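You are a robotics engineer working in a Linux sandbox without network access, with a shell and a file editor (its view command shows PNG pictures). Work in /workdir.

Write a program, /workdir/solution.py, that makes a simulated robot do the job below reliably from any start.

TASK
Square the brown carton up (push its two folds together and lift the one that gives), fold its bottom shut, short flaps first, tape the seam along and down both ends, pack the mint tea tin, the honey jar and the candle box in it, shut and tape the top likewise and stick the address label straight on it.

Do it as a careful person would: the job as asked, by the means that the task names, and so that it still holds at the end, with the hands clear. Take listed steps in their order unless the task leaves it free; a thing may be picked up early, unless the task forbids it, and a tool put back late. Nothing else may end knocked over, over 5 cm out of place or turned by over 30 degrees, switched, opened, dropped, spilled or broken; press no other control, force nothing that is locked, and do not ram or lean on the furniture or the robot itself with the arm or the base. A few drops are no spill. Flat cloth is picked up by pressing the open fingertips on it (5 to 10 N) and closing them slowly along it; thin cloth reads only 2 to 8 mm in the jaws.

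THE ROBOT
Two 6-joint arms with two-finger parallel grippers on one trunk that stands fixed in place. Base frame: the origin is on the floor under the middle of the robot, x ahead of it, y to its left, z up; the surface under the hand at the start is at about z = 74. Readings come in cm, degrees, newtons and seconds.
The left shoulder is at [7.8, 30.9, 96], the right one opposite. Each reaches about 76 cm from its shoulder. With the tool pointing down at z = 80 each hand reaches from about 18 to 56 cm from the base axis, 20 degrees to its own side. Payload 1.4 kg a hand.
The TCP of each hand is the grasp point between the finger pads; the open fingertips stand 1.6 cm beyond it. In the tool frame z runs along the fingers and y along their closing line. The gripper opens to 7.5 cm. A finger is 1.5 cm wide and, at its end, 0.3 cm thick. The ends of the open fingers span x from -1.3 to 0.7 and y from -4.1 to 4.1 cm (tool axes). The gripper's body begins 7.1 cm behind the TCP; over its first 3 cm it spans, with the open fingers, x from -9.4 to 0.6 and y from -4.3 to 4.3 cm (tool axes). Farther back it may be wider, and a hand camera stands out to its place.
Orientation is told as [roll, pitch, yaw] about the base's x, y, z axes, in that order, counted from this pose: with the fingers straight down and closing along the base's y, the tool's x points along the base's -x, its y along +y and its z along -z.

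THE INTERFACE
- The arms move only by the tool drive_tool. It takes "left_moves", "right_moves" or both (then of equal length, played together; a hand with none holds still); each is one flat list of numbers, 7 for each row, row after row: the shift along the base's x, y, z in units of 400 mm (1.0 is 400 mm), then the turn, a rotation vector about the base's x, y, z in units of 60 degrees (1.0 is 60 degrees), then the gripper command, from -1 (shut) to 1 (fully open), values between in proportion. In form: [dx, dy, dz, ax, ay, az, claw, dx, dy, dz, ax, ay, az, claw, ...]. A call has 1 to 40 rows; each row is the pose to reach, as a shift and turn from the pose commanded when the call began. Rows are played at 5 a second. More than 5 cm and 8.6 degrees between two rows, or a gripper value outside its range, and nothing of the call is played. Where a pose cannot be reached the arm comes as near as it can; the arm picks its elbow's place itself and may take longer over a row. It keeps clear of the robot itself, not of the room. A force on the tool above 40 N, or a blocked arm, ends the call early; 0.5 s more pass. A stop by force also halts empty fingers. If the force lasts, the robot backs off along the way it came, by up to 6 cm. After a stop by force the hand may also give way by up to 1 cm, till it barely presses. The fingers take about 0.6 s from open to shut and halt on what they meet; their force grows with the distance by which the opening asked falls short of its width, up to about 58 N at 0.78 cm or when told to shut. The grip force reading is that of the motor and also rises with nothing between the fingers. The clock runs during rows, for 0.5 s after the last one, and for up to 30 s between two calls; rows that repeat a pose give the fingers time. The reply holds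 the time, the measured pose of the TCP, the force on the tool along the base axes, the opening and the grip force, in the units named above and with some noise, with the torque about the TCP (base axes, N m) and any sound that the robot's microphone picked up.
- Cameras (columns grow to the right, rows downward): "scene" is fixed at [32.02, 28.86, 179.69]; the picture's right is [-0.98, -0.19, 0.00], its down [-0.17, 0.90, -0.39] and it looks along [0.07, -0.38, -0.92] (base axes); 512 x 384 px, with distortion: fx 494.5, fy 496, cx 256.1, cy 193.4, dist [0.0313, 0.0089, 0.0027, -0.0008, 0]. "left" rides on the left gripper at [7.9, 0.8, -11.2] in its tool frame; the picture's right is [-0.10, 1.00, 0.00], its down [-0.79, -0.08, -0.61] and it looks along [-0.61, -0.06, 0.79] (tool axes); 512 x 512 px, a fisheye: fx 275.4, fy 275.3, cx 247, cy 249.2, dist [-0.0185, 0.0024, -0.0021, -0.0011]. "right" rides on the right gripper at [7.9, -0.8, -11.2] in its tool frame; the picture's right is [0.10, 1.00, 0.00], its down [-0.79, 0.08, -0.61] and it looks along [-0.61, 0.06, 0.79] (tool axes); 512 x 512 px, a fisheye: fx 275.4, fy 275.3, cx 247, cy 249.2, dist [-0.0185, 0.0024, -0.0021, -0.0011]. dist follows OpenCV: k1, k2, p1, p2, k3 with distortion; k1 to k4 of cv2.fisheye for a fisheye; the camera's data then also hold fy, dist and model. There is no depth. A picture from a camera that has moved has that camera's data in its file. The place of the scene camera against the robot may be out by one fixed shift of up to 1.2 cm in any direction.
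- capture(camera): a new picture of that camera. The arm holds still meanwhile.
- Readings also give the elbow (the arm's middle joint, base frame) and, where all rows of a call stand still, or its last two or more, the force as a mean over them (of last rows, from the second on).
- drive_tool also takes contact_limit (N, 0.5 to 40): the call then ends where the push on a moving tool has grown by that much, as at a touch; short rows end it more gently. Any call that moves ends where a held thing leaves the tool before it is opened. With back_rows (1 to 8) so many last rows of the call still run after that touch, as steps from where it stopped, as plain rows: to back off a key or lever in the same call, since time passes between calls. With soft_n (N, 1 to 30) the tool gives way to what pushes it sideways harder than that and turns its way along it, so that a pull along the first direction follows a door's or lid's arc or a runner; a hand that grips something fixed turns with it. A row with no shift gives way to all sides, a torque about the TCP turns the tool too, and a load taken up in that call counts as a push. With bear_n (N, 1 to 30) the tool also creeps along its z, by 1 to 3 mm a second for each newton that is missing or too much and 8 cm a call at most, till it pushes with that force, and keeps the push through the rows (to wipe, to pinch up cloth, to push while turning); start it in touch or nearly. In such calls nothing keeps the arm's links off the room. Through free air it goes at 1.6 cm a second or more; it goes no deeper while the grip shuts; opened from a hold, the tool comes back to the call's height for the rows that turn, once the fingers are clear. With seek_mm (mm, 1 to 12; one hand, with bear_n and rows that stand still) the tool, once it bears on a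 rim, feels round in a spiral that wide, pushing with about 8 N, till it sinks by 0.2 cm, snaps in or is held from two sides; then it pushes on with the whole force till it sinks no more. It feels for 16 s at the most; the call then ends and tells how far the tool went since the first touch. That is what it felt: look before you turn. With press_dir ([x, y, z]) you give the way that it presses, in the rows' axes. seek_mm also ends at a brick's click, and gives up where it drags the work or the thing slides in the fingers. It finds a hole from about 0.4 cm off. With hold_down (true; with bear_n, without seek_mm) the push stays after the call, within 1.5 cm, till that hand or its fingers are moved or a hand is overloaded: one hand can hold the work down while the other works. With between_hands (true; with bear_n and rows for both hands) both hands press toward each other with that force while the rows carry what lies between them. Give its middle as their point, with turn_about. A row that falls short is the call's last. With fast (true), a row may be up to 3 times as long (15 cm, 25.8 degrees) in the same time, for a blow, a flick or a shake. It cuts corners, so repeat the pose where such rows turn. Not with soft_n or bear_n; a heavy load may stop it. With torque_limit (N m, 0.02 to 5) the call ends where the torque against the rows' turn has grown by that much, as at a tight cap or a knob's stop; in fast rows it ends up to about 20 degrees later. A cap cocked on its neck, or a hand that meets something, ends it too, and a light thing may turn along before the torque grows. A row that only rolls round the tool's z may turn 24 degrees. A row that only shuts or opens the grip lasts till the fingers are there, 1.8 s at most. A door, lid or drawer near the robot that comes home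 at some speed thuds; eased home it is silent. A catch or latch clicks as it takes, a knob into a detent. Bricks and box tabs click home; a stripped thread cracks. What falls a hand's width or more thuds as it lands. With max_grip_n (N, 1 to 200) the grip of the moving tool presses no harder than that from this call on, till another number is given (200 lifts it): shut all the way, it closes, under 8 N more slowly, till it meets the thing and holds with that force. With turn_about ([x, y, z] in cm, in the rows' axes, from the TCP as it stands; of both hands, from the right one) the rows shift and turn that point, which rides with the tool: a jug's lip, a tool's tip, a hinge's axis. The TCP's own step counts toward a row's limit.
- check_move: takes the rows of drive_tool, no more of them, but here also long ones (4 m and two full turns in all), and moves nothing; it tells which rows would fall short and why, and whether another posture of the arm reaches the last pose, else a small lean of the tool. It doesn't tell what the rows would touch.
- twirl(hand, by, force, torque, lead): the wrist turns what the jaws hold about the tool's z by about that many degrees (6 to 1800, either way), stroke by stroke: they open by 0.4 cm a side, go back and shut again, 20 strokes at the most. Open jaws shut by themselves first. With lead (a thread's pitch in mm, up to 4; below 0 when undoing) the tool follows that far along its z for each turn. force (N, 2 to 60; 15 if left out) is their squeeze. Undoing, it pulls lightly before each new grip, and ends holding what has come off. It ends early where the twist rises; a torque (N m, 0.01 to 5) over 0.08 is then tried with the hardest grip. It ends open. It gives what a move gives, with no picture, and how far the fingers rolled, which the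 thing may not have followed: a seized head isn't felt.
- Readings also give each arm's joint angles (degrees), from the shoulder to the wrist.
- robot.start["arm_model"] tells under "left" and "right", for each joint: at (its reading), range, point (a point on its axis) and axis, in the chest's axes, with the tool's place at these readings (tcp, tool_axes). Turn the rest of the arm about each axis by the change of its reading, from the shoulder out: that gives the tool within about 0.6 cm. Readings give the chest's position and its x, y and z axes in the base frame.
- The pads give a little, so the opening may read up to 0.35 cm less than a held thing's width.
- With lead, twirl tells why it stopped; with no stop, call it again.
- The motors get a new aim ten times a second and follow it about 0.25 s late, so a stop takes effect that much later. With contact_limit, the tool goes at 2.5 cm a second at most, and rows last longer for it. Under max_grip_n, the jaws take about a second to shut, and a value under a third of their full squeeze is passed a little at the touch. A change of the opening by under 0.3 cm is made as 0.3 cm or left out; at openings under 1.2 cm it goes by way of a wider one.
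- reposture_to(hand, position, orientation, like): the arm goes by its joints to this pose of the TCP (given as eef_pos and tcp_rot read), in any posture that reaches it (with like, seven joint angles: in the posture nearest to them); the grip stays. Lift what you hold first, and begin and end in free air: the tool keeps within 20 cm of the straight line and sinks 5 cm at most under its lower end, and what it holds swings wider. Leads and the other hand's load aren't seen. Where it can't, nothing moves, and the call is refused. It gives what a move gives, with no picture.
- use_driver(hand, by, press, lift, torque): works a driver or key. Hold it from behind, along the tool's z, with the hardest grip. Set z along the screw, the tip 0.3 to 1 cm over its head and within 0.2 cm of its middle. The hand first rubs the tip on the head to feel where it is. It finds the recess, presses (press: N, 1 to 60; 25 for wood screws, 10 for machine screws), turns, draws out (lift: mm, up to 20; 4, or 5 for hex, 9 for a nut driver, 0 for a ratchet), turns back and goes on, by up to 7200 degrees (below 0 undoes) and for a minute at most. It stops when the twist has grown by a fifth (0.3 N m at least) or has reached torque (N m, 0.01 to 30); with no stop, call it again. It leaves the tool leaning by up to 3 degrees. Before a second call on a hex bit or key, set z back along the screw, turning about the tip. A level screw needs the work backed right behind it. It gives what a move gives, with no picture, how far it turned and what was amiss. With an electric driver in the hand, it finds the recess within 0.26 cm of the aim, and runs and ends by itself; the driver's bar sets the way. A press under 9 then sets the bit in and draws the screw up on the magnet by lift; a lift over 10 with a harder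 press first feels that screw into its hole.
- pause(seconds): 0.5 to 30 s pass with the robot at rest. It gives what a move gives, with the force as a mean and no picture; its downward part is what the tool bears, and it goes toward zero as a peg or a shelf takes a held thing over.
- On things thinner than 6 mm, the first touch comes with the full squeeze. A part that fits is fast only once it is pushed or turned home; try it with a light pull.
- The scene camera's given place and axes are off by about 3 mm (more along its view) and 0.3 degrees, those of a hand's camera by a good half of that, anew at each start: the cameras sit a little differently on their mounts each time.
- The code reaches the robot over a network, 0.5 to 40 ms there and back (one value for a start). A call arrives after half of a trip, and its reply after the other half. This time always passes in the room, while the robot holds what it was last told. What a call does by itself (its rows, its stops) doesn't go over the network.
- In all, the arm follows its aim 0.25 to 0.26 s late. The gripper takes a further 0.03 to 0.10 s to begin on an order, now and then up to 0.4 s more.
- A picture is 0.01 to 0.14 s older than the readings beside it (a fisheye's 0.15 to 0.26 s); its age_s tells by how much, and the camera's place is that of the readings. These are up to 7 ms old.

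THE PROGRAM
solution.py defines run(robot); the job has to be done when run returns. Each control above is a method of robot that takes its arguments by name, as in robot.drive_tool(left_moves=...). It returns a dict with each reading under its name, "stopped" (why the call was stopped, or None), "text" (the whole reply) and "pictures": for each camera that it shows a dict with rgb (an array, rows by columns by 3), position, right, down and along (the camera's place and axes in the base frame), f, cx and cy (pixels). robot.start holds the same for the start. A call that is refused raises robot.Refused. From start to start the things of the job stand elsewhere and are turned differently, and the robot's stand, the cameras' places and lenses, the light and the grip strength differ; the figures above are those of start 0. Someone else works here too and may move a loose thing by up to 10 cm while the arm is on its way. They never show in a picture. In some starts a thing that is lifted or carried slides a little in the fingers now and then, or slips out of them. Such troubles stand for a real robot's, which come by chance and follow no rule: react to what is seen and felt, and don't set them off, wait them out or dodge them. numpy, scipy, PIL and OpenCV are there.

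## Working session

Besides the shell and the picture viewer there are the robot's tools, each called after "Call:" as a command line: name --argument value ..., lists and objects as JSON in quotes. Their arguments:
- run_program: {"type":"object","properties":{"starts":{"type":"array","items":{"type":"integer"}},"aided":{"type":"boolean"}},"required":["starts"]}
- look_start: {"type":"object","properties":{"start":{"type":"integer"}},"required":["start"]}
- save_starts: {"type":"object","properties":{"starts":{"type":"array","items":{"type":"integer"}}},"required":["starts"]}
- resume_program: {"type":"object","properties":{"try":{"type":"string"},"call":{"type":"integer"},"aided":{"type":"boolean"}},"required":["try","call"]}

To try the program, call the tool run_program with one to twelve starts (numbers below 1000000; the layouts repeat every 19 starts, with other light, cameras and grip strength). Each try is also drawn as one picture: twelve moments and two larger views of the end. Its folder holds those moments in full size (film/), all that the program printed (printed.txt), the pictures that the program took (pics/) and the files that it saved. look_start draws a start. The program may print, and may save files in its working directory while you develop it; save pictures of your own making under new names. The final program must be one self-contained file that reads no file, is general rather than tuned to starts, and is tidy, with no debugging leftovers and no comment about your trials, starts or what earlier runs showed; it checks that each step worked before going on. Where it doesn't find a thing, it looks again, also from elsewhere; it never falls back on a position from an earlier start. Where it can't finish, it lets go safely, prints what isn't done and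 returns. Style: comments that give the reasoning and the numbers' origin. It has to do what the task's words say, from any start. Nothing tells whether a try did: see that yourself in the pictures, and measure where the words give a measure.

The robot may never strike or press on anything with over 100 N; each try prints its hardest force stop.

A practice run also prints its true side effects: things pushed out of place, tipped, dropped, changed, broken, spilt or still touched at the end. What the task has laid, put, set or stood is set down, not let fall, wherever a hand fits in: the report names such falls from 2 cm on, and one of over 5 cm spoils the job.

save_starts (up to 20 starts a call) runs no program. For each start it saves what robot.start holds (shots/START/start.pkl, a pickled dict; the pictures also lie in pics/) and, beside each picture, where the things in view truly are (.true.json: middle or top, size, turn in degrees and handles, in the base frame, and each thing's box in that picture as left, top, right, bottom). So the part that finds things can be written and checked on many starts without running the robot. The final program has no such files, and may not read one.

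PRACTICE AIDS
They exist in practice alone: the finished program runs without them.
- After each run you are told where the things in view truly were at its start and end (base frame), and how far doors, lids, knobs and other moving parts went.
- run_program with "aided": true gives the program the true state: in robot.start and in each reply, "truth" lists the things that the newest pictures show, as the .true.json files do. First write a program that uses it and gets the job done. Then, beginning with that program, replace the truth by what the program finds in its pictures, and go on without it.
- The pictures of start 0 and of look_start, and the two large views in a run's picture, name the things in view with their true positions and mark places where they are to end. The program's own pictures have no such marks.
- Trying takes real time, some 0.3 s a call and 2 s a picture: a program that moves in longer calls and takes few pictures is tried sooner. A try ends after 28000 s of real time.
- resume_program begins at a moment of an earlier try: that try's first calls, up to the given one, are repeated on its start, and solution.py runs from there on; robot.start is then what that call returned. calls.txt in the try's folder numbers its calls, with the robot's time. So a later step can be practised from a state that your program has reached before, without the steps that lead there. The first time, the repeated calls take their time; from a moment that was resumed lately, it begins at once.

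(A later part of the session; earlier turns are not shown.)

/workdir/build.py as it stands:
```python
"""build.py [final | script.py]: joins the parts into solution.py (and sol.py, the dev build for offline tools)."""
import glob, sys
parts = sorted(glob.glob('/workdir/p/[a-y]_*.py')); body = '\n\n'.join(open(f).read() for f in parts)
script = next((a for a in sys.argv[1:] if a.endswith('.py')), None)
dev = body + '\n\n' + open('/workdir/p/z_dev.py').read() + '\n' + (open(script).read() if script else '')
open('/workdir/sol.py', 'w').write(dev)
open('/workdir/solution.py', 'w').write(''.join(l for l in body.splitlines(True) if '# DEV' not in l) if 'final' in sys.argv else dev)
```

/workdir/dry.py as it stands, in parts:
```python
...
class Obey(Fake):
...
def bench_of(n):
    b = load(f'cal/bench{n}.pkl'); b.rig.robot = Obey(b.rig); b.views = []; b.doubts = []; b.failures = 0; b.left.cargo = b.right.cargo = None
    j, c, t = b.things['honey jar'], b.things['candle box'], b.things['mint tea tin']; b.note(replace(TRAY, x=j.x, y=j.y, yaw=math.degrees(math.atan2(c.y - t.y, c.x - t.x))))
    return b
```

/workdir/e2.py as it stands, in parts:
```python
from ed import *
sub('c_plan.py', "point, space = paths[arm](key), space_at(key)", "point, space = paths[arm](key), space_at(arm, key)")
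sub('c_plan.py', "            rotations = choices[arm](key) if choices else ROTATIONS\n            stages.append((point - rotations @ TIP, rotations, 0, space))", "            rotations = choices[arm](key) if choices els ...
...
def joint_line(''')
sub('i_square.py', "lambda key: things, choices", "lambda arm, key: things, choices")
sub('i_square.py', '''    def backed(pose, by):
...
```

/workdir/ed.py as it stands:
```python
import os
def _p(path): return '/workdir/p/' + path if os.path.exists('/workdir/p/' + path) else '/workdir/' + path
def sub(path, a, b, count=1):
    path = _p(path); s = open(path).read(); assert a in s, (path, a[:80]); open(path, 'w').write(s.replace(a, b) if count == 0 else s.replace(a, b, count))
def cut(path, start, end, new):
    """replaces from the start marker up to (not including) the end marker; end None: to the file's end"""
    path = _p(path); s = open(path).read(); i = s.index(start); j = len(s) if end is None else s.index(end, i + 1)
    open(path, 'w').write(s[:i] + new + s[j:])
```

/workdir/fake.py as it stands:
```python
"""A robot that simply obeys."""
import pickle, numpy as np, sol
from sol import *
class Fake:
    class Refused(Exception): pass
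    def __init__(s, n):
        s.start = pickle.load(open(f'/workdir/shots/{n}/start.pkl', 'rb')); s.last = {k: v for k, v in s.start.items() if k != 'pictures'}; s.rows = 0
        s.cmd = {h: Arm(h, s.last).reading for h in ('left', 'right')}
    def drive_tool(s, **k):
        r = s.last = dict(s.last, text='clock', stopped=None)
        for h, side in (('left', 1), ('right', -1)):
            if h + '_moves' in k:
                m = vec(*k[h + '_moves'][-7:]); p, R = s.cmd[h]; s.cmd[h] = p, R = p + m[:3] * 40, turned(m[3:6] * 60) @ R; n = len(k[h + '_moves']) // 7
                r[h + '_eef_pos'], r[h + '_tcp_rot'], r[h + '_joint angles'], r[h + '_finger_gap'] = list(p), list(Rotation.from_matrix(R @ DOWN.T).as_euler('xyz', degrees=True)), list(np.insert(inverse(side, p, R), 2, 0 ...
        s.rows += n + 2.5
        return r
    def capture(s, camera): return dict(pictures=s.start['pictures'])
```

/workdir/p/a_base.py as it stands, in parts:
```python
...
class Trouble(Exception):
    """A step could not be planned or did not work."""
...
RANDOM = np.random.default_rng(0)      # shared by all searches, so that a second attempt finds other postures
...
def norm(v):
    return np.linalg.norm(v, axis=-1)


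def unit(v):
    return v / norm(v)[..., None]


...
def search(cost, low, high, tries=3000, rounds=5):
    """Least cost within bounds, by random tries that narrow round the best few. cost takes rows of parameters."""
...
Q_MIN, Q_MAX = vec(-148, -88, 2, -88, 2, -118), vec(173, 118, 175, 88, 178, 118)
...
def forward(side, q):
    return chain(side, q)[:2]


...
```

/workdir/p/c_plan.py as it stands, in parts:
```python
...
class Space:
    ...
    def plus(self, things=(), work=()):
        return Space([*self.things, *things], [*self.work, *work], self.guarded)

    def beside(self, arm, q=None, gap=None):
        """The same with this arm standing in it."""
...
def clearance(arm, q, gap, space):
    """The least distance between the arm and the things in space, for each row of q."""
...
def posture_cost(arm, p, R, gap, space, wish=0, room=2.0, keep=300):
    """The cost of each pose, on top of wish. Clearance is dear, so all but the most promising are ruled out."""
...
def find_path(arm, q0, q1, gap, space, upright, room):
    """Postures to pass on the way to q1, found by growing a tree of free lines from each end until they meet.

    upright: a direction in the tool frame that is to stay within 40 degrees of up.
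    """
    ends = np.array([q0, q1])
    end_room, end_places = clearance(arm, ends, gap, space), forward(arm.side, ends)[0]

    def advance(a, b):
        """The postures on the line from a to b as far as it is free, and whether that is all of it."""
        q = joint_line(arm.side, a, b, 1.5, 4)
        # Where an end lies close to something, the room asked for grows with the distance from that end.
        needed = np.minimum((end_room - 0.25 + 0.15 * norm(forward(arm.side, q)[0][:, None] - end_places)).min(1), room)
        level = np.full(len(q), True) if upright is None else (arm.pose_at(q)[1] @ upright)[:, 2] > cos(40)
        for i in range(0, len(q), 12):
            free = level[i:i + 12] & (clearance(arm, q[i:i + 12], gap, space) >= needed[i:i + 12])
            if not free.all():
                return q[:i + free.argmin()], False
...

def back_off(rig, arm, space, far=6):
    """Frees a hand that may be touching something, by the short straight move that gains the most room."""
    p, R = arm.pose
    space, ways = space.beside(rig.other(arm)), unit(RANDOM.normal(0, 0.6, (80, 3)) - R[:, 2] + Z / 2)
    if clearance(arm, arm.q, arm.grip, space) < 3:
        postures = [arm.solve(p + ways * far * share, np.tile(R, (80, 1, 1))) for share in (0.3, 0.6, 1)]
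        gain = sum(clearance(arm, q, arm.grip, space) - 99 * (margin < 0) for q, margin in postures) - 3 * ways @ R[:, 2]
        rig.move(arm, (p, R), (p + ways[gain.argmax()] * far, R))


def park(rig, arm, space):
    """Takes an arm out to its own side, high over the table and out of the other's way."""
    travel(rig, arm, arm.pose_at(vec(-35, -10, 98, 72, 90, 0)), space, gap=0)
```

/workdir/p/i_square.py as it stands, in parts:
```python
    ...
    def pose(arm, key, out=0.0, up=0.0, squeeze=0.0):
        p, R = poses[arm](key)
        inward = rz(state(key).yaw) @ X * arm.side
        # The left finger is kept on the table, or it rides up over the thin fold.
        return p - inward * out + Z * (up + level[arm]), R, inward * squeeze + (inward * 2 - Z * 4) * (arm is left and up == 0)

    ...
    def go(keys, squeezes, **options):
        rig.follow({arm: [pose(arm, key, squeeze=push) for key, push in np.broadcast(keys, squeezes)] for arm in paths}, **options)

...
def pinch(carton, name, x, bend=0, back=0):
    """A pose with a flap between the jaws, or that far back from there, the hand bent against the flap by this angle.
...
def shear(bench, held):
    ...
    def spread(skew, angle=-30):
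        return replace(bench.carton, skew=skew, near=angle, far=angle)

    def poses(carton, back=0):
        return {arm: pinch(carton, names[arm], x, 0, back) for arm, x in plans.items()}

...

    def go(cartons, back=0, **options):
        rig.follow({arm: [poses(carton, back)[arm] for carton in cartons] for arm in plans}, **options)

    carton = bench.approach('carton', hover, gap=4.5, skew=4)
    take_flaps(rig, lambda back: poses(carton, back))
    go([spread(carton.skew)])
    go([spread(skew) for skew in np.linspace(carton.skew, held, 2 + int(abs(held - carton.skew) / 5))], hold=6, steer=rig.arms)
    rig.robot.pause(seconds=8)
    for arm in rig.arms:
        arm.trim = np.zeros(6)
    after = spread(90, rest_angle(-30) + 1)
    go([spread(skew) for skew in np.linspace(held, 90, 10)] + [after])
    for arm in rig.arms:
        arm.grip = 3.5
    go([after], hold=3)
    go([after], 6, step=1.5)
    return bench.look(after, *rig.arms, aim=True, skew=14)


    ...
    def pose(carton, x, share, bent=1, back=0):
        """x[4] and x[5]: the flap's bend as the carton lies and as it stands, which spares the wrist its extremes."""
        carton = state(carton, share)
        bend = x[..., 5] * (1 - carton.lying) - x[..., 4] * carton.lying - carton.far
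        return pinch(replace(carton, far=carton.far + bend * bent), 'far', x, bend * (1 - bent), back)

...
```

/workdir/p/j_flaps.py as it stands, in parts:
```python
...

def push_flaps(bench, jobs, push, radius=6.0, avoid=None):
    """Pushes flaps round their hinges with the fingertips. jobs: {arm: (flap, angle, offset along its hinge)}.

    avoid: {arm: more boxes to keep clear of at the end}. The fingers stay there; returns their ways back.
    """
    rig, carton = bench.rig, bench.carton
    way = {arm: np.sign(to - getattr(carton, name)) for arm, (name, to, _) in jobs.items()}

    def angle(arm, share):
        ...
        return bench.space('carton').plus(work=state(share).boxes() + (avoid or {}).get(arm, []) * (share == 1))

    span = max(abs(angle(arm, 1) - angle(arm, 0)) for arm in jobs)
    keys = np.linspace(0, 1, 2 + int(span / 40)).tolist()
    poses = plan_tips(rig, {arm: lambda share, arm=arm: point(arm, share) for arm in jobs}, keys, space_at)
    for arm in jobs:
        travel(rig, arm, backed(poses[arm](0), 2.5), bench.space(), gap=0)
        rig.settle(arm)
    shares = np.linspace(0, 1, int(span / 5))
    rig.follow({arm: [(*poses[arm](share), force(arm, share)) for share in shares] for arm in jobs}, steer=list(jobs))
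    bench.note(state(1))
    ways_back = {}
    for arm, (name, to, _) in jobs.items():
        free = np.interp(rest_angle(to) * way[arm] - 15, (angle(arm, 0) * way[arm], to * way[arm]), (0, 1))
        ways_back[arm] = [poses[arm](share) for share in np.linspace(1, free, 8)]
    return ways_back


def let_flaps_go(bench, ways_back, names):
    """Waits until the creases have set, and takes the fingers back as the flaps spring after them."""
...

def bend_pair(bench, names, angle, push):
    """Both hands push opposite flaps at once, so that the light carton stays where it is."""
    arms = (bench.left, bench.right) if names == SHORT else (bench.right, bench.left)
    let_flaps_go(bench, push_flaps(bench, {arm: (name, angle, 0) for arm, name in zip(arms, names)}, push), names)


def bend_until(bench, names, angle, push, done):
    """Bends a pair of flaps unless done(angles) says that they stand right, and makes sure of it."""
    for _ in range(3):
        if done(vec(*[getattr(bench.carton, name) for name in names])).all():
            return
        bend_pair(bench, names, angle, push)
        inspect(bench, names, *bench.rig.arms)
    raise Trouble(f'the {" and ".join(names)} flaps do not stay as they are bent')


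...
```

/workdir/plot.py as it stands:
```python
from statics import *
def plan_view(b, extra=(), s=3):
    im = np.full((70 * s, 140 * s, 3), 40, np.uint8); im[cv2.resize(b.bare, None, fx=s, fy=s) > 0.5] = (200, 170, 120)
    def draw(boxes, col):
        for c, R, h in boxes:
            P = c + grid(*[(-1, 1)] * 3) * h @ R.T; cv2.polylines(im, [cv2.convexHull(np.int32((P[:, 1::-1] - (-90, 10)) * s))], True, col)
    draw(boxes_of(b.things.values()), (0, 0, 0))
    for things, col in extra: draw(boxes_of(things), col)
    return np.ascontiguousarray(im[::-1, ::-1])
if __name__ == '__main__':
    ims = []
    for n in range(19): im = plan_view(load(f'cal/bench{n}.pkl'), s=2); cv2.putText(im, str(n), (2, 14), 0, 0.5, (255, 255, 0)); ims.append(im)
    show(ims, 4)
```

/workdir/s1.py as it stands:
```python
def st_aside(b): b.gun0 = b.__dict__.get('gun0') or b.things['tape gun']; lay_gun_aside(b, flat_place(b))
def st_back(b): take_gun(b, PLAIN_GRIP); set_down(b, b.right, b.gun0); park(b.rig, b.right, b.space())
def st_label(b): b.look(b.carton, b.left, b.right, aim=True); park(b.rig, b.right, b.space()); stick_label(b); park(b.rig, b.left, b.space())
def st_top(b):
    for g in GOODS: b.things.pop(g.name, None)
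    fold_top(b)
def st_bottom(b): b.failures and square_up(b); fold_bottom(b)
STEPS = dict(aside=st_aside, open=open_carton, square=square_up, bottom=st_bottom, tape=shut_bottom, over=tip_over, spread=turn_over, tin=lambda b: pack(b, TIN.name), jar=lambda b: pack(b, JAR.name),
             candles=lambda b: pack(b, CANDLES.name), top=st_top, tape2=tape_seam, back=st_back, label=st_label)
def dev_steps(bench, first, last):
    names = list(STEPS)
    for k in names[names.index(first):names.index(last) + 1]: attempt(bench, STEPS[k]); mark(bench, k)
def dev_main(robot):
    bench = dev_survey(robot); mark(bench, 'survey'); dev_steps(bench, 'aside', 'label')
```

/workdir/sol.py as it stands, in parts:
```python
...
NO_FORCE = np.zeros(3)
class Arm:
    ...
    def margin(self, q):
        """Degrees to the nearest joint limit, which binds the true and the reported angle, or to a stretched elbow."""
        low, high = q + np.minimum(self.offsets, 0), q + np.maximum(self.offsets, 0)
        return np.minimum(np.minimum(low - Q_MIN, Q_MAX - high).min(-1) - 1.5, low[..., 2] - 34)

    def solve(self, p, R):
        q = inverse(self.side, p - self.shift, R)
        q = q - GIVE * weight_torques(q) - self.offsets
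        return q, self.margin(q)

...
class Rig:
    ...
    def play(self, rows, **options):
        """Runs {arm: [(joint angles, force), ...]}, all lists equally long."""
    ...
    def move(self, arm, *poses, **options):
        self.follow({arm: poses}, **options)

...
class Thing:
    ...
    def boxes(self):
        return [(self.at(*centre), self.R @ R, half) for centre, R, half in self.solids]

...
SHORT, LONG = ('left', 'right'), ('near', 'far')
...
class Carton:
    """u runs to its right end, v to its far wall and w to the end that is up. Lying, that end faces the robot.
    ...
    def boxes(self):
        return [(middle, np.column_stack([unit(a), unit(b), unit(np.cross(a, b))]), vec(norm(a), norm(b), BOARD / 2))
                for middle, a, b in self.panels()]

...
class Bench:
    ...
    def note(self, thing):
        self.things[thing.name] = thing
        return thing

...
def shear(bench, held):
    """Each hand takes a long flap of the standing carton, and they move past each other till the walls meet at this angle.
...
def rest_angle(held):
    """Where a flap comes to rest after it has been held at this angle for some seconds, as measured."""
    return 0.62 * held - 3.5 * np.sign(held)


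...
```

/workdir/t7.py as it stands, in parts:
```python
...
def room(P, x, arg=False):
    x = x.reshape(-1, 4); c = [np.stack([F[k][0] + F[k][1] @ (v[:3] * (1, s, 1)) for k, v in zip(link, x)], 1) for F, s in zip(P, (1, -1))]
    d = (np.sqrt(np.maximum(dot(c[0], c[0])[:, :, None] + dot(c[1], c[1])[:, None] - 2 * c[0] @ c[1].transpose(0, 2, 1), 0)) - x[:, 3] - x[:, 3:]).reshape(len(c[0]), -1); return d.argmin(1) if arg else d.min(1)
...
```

```bash
cd /workdir && cat t2.py dry.py | head -120; grep -n "Q_MIN\|Q_MAX" p/a_base.py; sed -n '/^def search/,/^$/p' p/a_base.py
```

```text
from dry import *
import copy, re, traceback
sol.check_tape = lambda b: None; sol.flaps_text = lambda: ''; sol.flap_angle = lambda v, c, n, a, b: (getattr(c, n), 1); Obey.pause = lambda s, **k: None
ims = []; V = '-v' in sys.argv; last = next((a for a in sys.argv[1:] if a in STEPS), 'label')
for n in [int(a) for a in sys.argv[1:] if a.isdigit()]:
    b = bench_of(n); t0 = time.process_time(); b0 = copy.copy(b); b0.things = dict(b.things); shown = []; out = io.StringIO()
    def mk(b, k):
        print('MARK', k, '%.0f' % (time.process_time() - t0))
        if k in ('open', 'square', 'spread'): shown.append(([b.things['tape gun'], b.carton], {'open': (255, 0, 0), 'square': (0, 0, 255), 'spread': (0, 140, 0)}[k]))
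    sol.mark = mk
    with contextlib.redirect_stdout(out):
        try: dev_steps(b, 'aside', last)
        except Trouble as e: print('!!', e, [f.name for f in traceback.extract_tb(e.__traceback__)][2:])
    L = out.getvalue().splitlines()
    if V: print('\n'.join(l for l in L if 'FLAPS' not in l and 'roller' not in l))
    else:
        s = ''; cur = {}
        for l in L:
            if l.startswith('  tips'): w = l.split(); cur[w[1]] = w[3]
            elif l.startswith('  place'): s += ' @' + ','.join(x.split('.')[0] for x in l.split()[-5:-2]) + '(%.0f)' % float(l.split()[-1])
            elif re.search(r' (hand|pack|label) .*\] ', l): s += ' ' + l.split()[-1]
            elif l.startswith('MARK'): s += (' ' + '/'.join(cur.values()) if cur else '') + ' ' + l.split()[1][:4] + '|'; cur = {}
            elif l.strip().startswith('!!'): s += ' ' + l
        print(n, '%.0fs' % (time.process_time() - t0), s, flush=True)
    ims.append(plan_view(b0, shown, 2))
show(ims, 4)
"""dry runs: a robot that obeys and eyes that see what is expected"""
from plot import *
import sol, io, contextlib
from fake import Fake
class Obey(Fake):
    def __init__(s, rig):
        s.start = {}; s.rows = 0; s.cmd = {a.name: a.command for a in rig.arms}; s.last = {}; s.rig = rig
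        for a in rig.arms:
            s.last.update({a.name + '_force': [0, 0, 0], a.name + '_finger_gap': a.gap})
    def drive_tool(s, **k):
        for a in s.rig.arms: k.setdefault(a.name + '_moves', [0] * 6 + [a.grip / 3.75 - 1])
        r = Fake.drive_tool(s, **k)
        for a in s.rig.arms:
            if a.grip == 0: r[a.name + '_finger_gap'] = s.width(a, k)
        return r
    def width(s, a, k):
        if 'max_grip_n' in k: s.__dict__[a.name] = {200: 2.17, 30: 0.3, 20: 4.8, 15: 0.05}[k['max_grip_n']]
        elif a.gap > 2.5 and not len(a.held): s.__dict__[a.name] = 0
        return s.__dict__.get(a.name, 0)
def look(self, model, *arms, aim=False, **k):
    if aim:
        for a in arms: self.view(a, model.at(), self.space(model.name).plus(model.boxes()), Z + 0.5 * Y * a.side)
    self.doubts = []; return self.note(model)
Bench.look = look; Rig.capture = lambda s, n: None; Rig.settle = lambda s, a: None; Rig.drive = sol._drive; Arm.lead = lambda s, q, h, p: 0 * q
def bench_of(n):
    b = load(f'cal/bench{n}.pkl'); b.rig.robot = Obey(b.rig); b.views = []; b.doubts = []; b.failures = 0; b.left.cargo = b.right.cargo = None
    j, c, t = b.things['honey jar'], b.things['candle box'], b.things['mint tea tin']; b.note(replace(TRAY, x=j.x, y=j.y, yaw=math.degrees(math.atan2(c.y - t.y, c.x - t.x))))
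    return b
157:Q_MIN, Q_MAX = vec(-148, -88, 2, -88, 2, -118), vec(173, 118, 175, 88, 178, 118)
def search(cost, low, high, tries=3000, rounds=5):
    """Least cost within bounds, by random tries that narrow round the best few. cost takes rows of parameters."""
    low, high = vec(*low), vec(*high)
    x = RANDOM.uniform(low, high, (tries, len(low)))
    f = cost(x)
    for i in range(rounds):
        best = np.argsort(f)[:max(2, 24 >> i)]
        spread = np.minimum(high - low, 90) * 0.12 * 0.65 ** i
        new = np.clip(x[RANDOM.choice(best, 240)] + RANDOM.normal(0, spread, (240, len(low))), low, high)
        x, f = np.vstack([x[best], new]), np.r_[f[best], cost(new)]
    return x[f.argmin()], f.min()
```

```bash
cd /workdir && cat > /tmp/e.py <<'E'
from ed import *
cut('i_square.py', "    def poses(carton, back=0):\n        return {arm: pinch(carton, names[arm]", "    def go(cartons, back=0, **options):", '''    def pose(arm, carton, x, back):
        """x[4]: how far the hand leans outward at least, which keeps the two apart while the carton is still narrow."""
        return pinch(carton, names[arm], x, np.minimum(-x[..., 4] - getattr(carton, names[arm]), 0), back)

    def poses(carton, back=0):
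        return {arm: pose(arm, carton, x, back) for arm, x in plans.items()}

    def hover(carton):
        plans.clear()
        for arm in rig.arms * 2:
            def cost(x):
                total, other = norm(x[:, [0, 1, 4]] / (3, 20, 8)) ** 2 + 3 * (3.5 - x[:, 3]), rig.other(arm)
                for now, back in ((carton, 0), (carton, 6), (spread(held), 0), (spread(90, rest_angle(-30)), 6)):
                    space = bench.space('carton').plus(work=now.boxes()[4:6])
                    if other in plans:
                        space = space.beside(other, other.solve(*pose(other, now, plans[other], back))[0], 4.5)
                    total = posture_cost(arm, *pose(arm, now, x, back), 4.5, space, total, 1.5, 200)
                return total

            plans[arm], least = search(cost, (-7, -55, -1, 2.2, 0), (7, 55, 1, 3.5, 20), 800, 3)
            cost(plans[arm][None]); print('  hand shear', arm.name, plans[arm], '%.0f' % least)  # DEV
        return poses(carton, 6)

''')
cut('c_plan.py', "def back_off(", "def park(", '''def back_off(rig, arm, space, far=6):
    """Frees a hand that may be touching something, by the short straight move that gains the most room."""
    space = space.beside(rig.other(arm))
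    if clearance(arm, arm.q, arm.grip, space) < 3:
        p, R = arm.pose
        ways = unit(RANDOM.normal(0, 0.7, (120, 3)) - R[:, 2] + Z / 2)
        postures = [np.clip(arm.solve(p + ways * far * share, np.tile(R, (120, 1, 1)))[0], Q_MIN + 3, Q_MAX - 3) for share in (0.15, 0.4, 0.7, 1)]
        best = np.argmax(sum(clearance(arm, q, arm.grip, space) - 99 * (arm.margin(q) < -9) for q in postures) - 4 * ways @ R[:, 2])
        rig.play({arm: [(arm.q, NO_FORCE)] + [(q[best], NO_FORCE) for q in postures]})


''')
sub('c_plan.py', """    end_room, end_places = clearance(arm, ends, gap, space), forward(arm.side, ends)[0]
""", """    end_room, end_places = clearance(arm, ends, gap, space), forward(arm.side, ends)[0]
    if end_room[1] < -1:
        raise Trouble(f'there is no room for the {arm.name} arm')
""")
sub('h_gun.py', """    for arm in rig.arms:
        back_off(rig, arm, bench.space())
""", """    for arm in rig.arms * 2:
        with suppress(Stopped):       # if one arm is in the other's way, that one gets free at its second turn
            back_off(rig, arm, bench.space(), 4)
""")
E
python3 /tmp/e.py; sed -n 1,30p p/a_base.py
```

```text
"""Makes up a flat carton, packs three goods in it, tapes it shut and labels it.

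The arms' readings are off by up to some centimetres, so the program first calibrates both arms from their cameras.
After that every step goes the same way: look, plan the hands' postures against a box model of the room, move,
and look again to see whether it worked. Lengths are in cm, angles in degrees, forces in N.
"""
import math
from dataclasses import dataclass, replace

import cv2
import numpy as np
from scipy.spatial.transform import Rotation, Slerp


class Trouble(Exception):
    """A step could not be planned or did not work."""


class Stopped(Trouble):
    """The robot ended a move early."""


# ---------------------------------------------------------------- geometry

X, Y, Z = np.eye(3)
TABLE = 74.0
RANDOM = np.random.default_rng(0)      # shared by all searches, so that a second attempt finds other postures


def vec(*values):
```

```bash
cd /workdir && cat > /tmp/e.py <<'E'
from ed import *
sub('a_base.py', "import math\n", "import math\nfrom contextlib import suppress\n")
sub('j_flaps.py', "radius=6.0", "radius=6.3")
sub('j_flaps.py', "    shares = np.linspace(0, 1, int(span / 5))\n", "    # A finger that falls behind slides toward the hinge and shoves the carton away, so they go in short steps.\n    shares = np.linspace(0, 1, int(span / 2.2))\n")
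cut('j_flaps.py', "def bend_pair(", "def bend_until(", '''def bend_pair(bench, names, angle, push):
    """Both hands push opposite flaps at once, so that the light carton stays where it is."""
    arms, carton = (bench.left, bench.right) if names == SHORT else (bench.right, bench.left), bench.carton
    if names == LONG and angle > 0 and abs(carton.near - carton.far) > 20:
        # Their forces would not balance. So the one that is ahead is shut first, and the carton is held down by it.
        jobs = [(bench.right, ('near', angle, 3)), (bench.left, ('far', angle, -3))][::1 if carton.near > carton.far else -1]
        back = push_flaps(bench, dict(jobs[:1]), push)
        bench.rig.move(jobs[0][0], (*jobs[0][0].goal, -12 * Z))
        back.update(push_flaps(bench, dict(jobs[1:]), push))
    else:
        back = push_flaps(bench, {arm: (name, angle, 0) for arm, name in zip(arms, names)}, push)
    let_flaps_go(bench, back, names)


''')
E
python3 /tmp/e.py; python3 build.py s1.py; cat > t3.py <<'E'
from dry import *
import traceback
Obey.pause = lambda s, **k: None
b = bench_of(0)
for skew, pl in ((36, (37, -21, -58)), (45, (39, -20, -58)), (55, (35, -23, -62)), (38, (37, -19.7, -77))):
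    b.note(Carton(*pl, skew)); t = time.process_time()
    try: shear(b, 142)
    except Trouble as e: print('!!', e, [f.name for f in traceback.extract_tb(e.__traceback__)][1:])
    print('t', time.process_time() - t)
E
python3 t3.py
```

```text
      m 26 c 1.6      m 9 c 3.6      m 56 c 2.9      m 36 c 5.8  hand shear left [ 2.5 53.   0.8  3.5  2.7] 8
      m 28 c -0.8      m 21 c 0.6      m 36 c 5.7      m 21 c 9.0  hand shear right [ -1.9 -14.   -0.4   3.5  19.9] 63
      m 23 c 0.8      m 5 c 2.9      m 57 c 3.6      m 34 c 5.0  hand shear left [ 1.4 55.   0.2  3.  19.3] 21
      m 18 c 0.9      m 14 c 3.2      m 32 c 7.2      m 17 c 8.7  hand shear right [ -3.7 -20.1  -0.9   3.3  16.6] 11
t 2.100818169
      m 28 c 1.6      m 12 c 4.0      m 54 c 2.9      m 33 c 5.8  hand shear left [ 2.5 53.3  0.8  3.4  0. ] 8
      m 28 c 0.5      m 23 c 1.8      m 37 c 6.1      m 25 c 9.0  hand shear right [ -1.1 -19.7  -0.9   3.4  20. ] 17
      m 25 c 1.1      m 9 c 3.1      m 54 c 3.1      m 33 c 4.8  hand shear left [ 1.5 55.   0.4  3.5  9.6] 11
      m 27 c 1.2      m 18 c 2.8      m 37 c 6.4      m 21 c 9.0  hand shear right [ -2.1 -17.4  -0.6   3.5  16. ] 6
t 2.231547049
      m 27 c 2.3      m 10 c 5.5      m 54 c 2.9      m 27 c 6.8  hand shear left [ 3.3 49.9  0.1  3.5  0.6] 8
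      m 27 c 1.4      m 13 c 2.3      m 34 c 5.1      m 15 c 8.1  hand shear right [ -1.6 -11.3  -0.9   3.5  13.4] 4
      m 27 c 1.5      m 11 c 2.7      m 55 c 3.1      m 29 c 5.4  hand shear left [ 2.  53.3  0.9  3.5  4.9] 8
      m 24 c 1.4      m 10 c 2.3      m 35 c 4.8      m 15 c 8.2  hand shear right [ -1.3 -10.2  -0.8   3.5  10.1] 2
t 2.27012182
      m 26 c 1.5      m 10 c 3.6      m 37 c 2.3      m 11 c 6.0  hand shear left [ 3.1 55.   0.1  3.5  0.4] 9
      m 43 c -0.9      m 29 c 0.3      m 12 c 4.5      m 20 c 8.8  hand shear right [-1.2 22.8  0.7  3.5 20. ] 73
      m 24 c 0.5      m 3 c 2.1      m 37 c 2.0      m 15 c 7.0  hand shear left [ 4.  55.   0.6  3.3 10.9] 23
      m 43 c 0.3      m 29 c 1.6      m 10 c 2.9      m 18 c 7.5  hand shear right [-3.4 30.8  0.7  3.5 16. ] 22
t 2.1109870289999995
```

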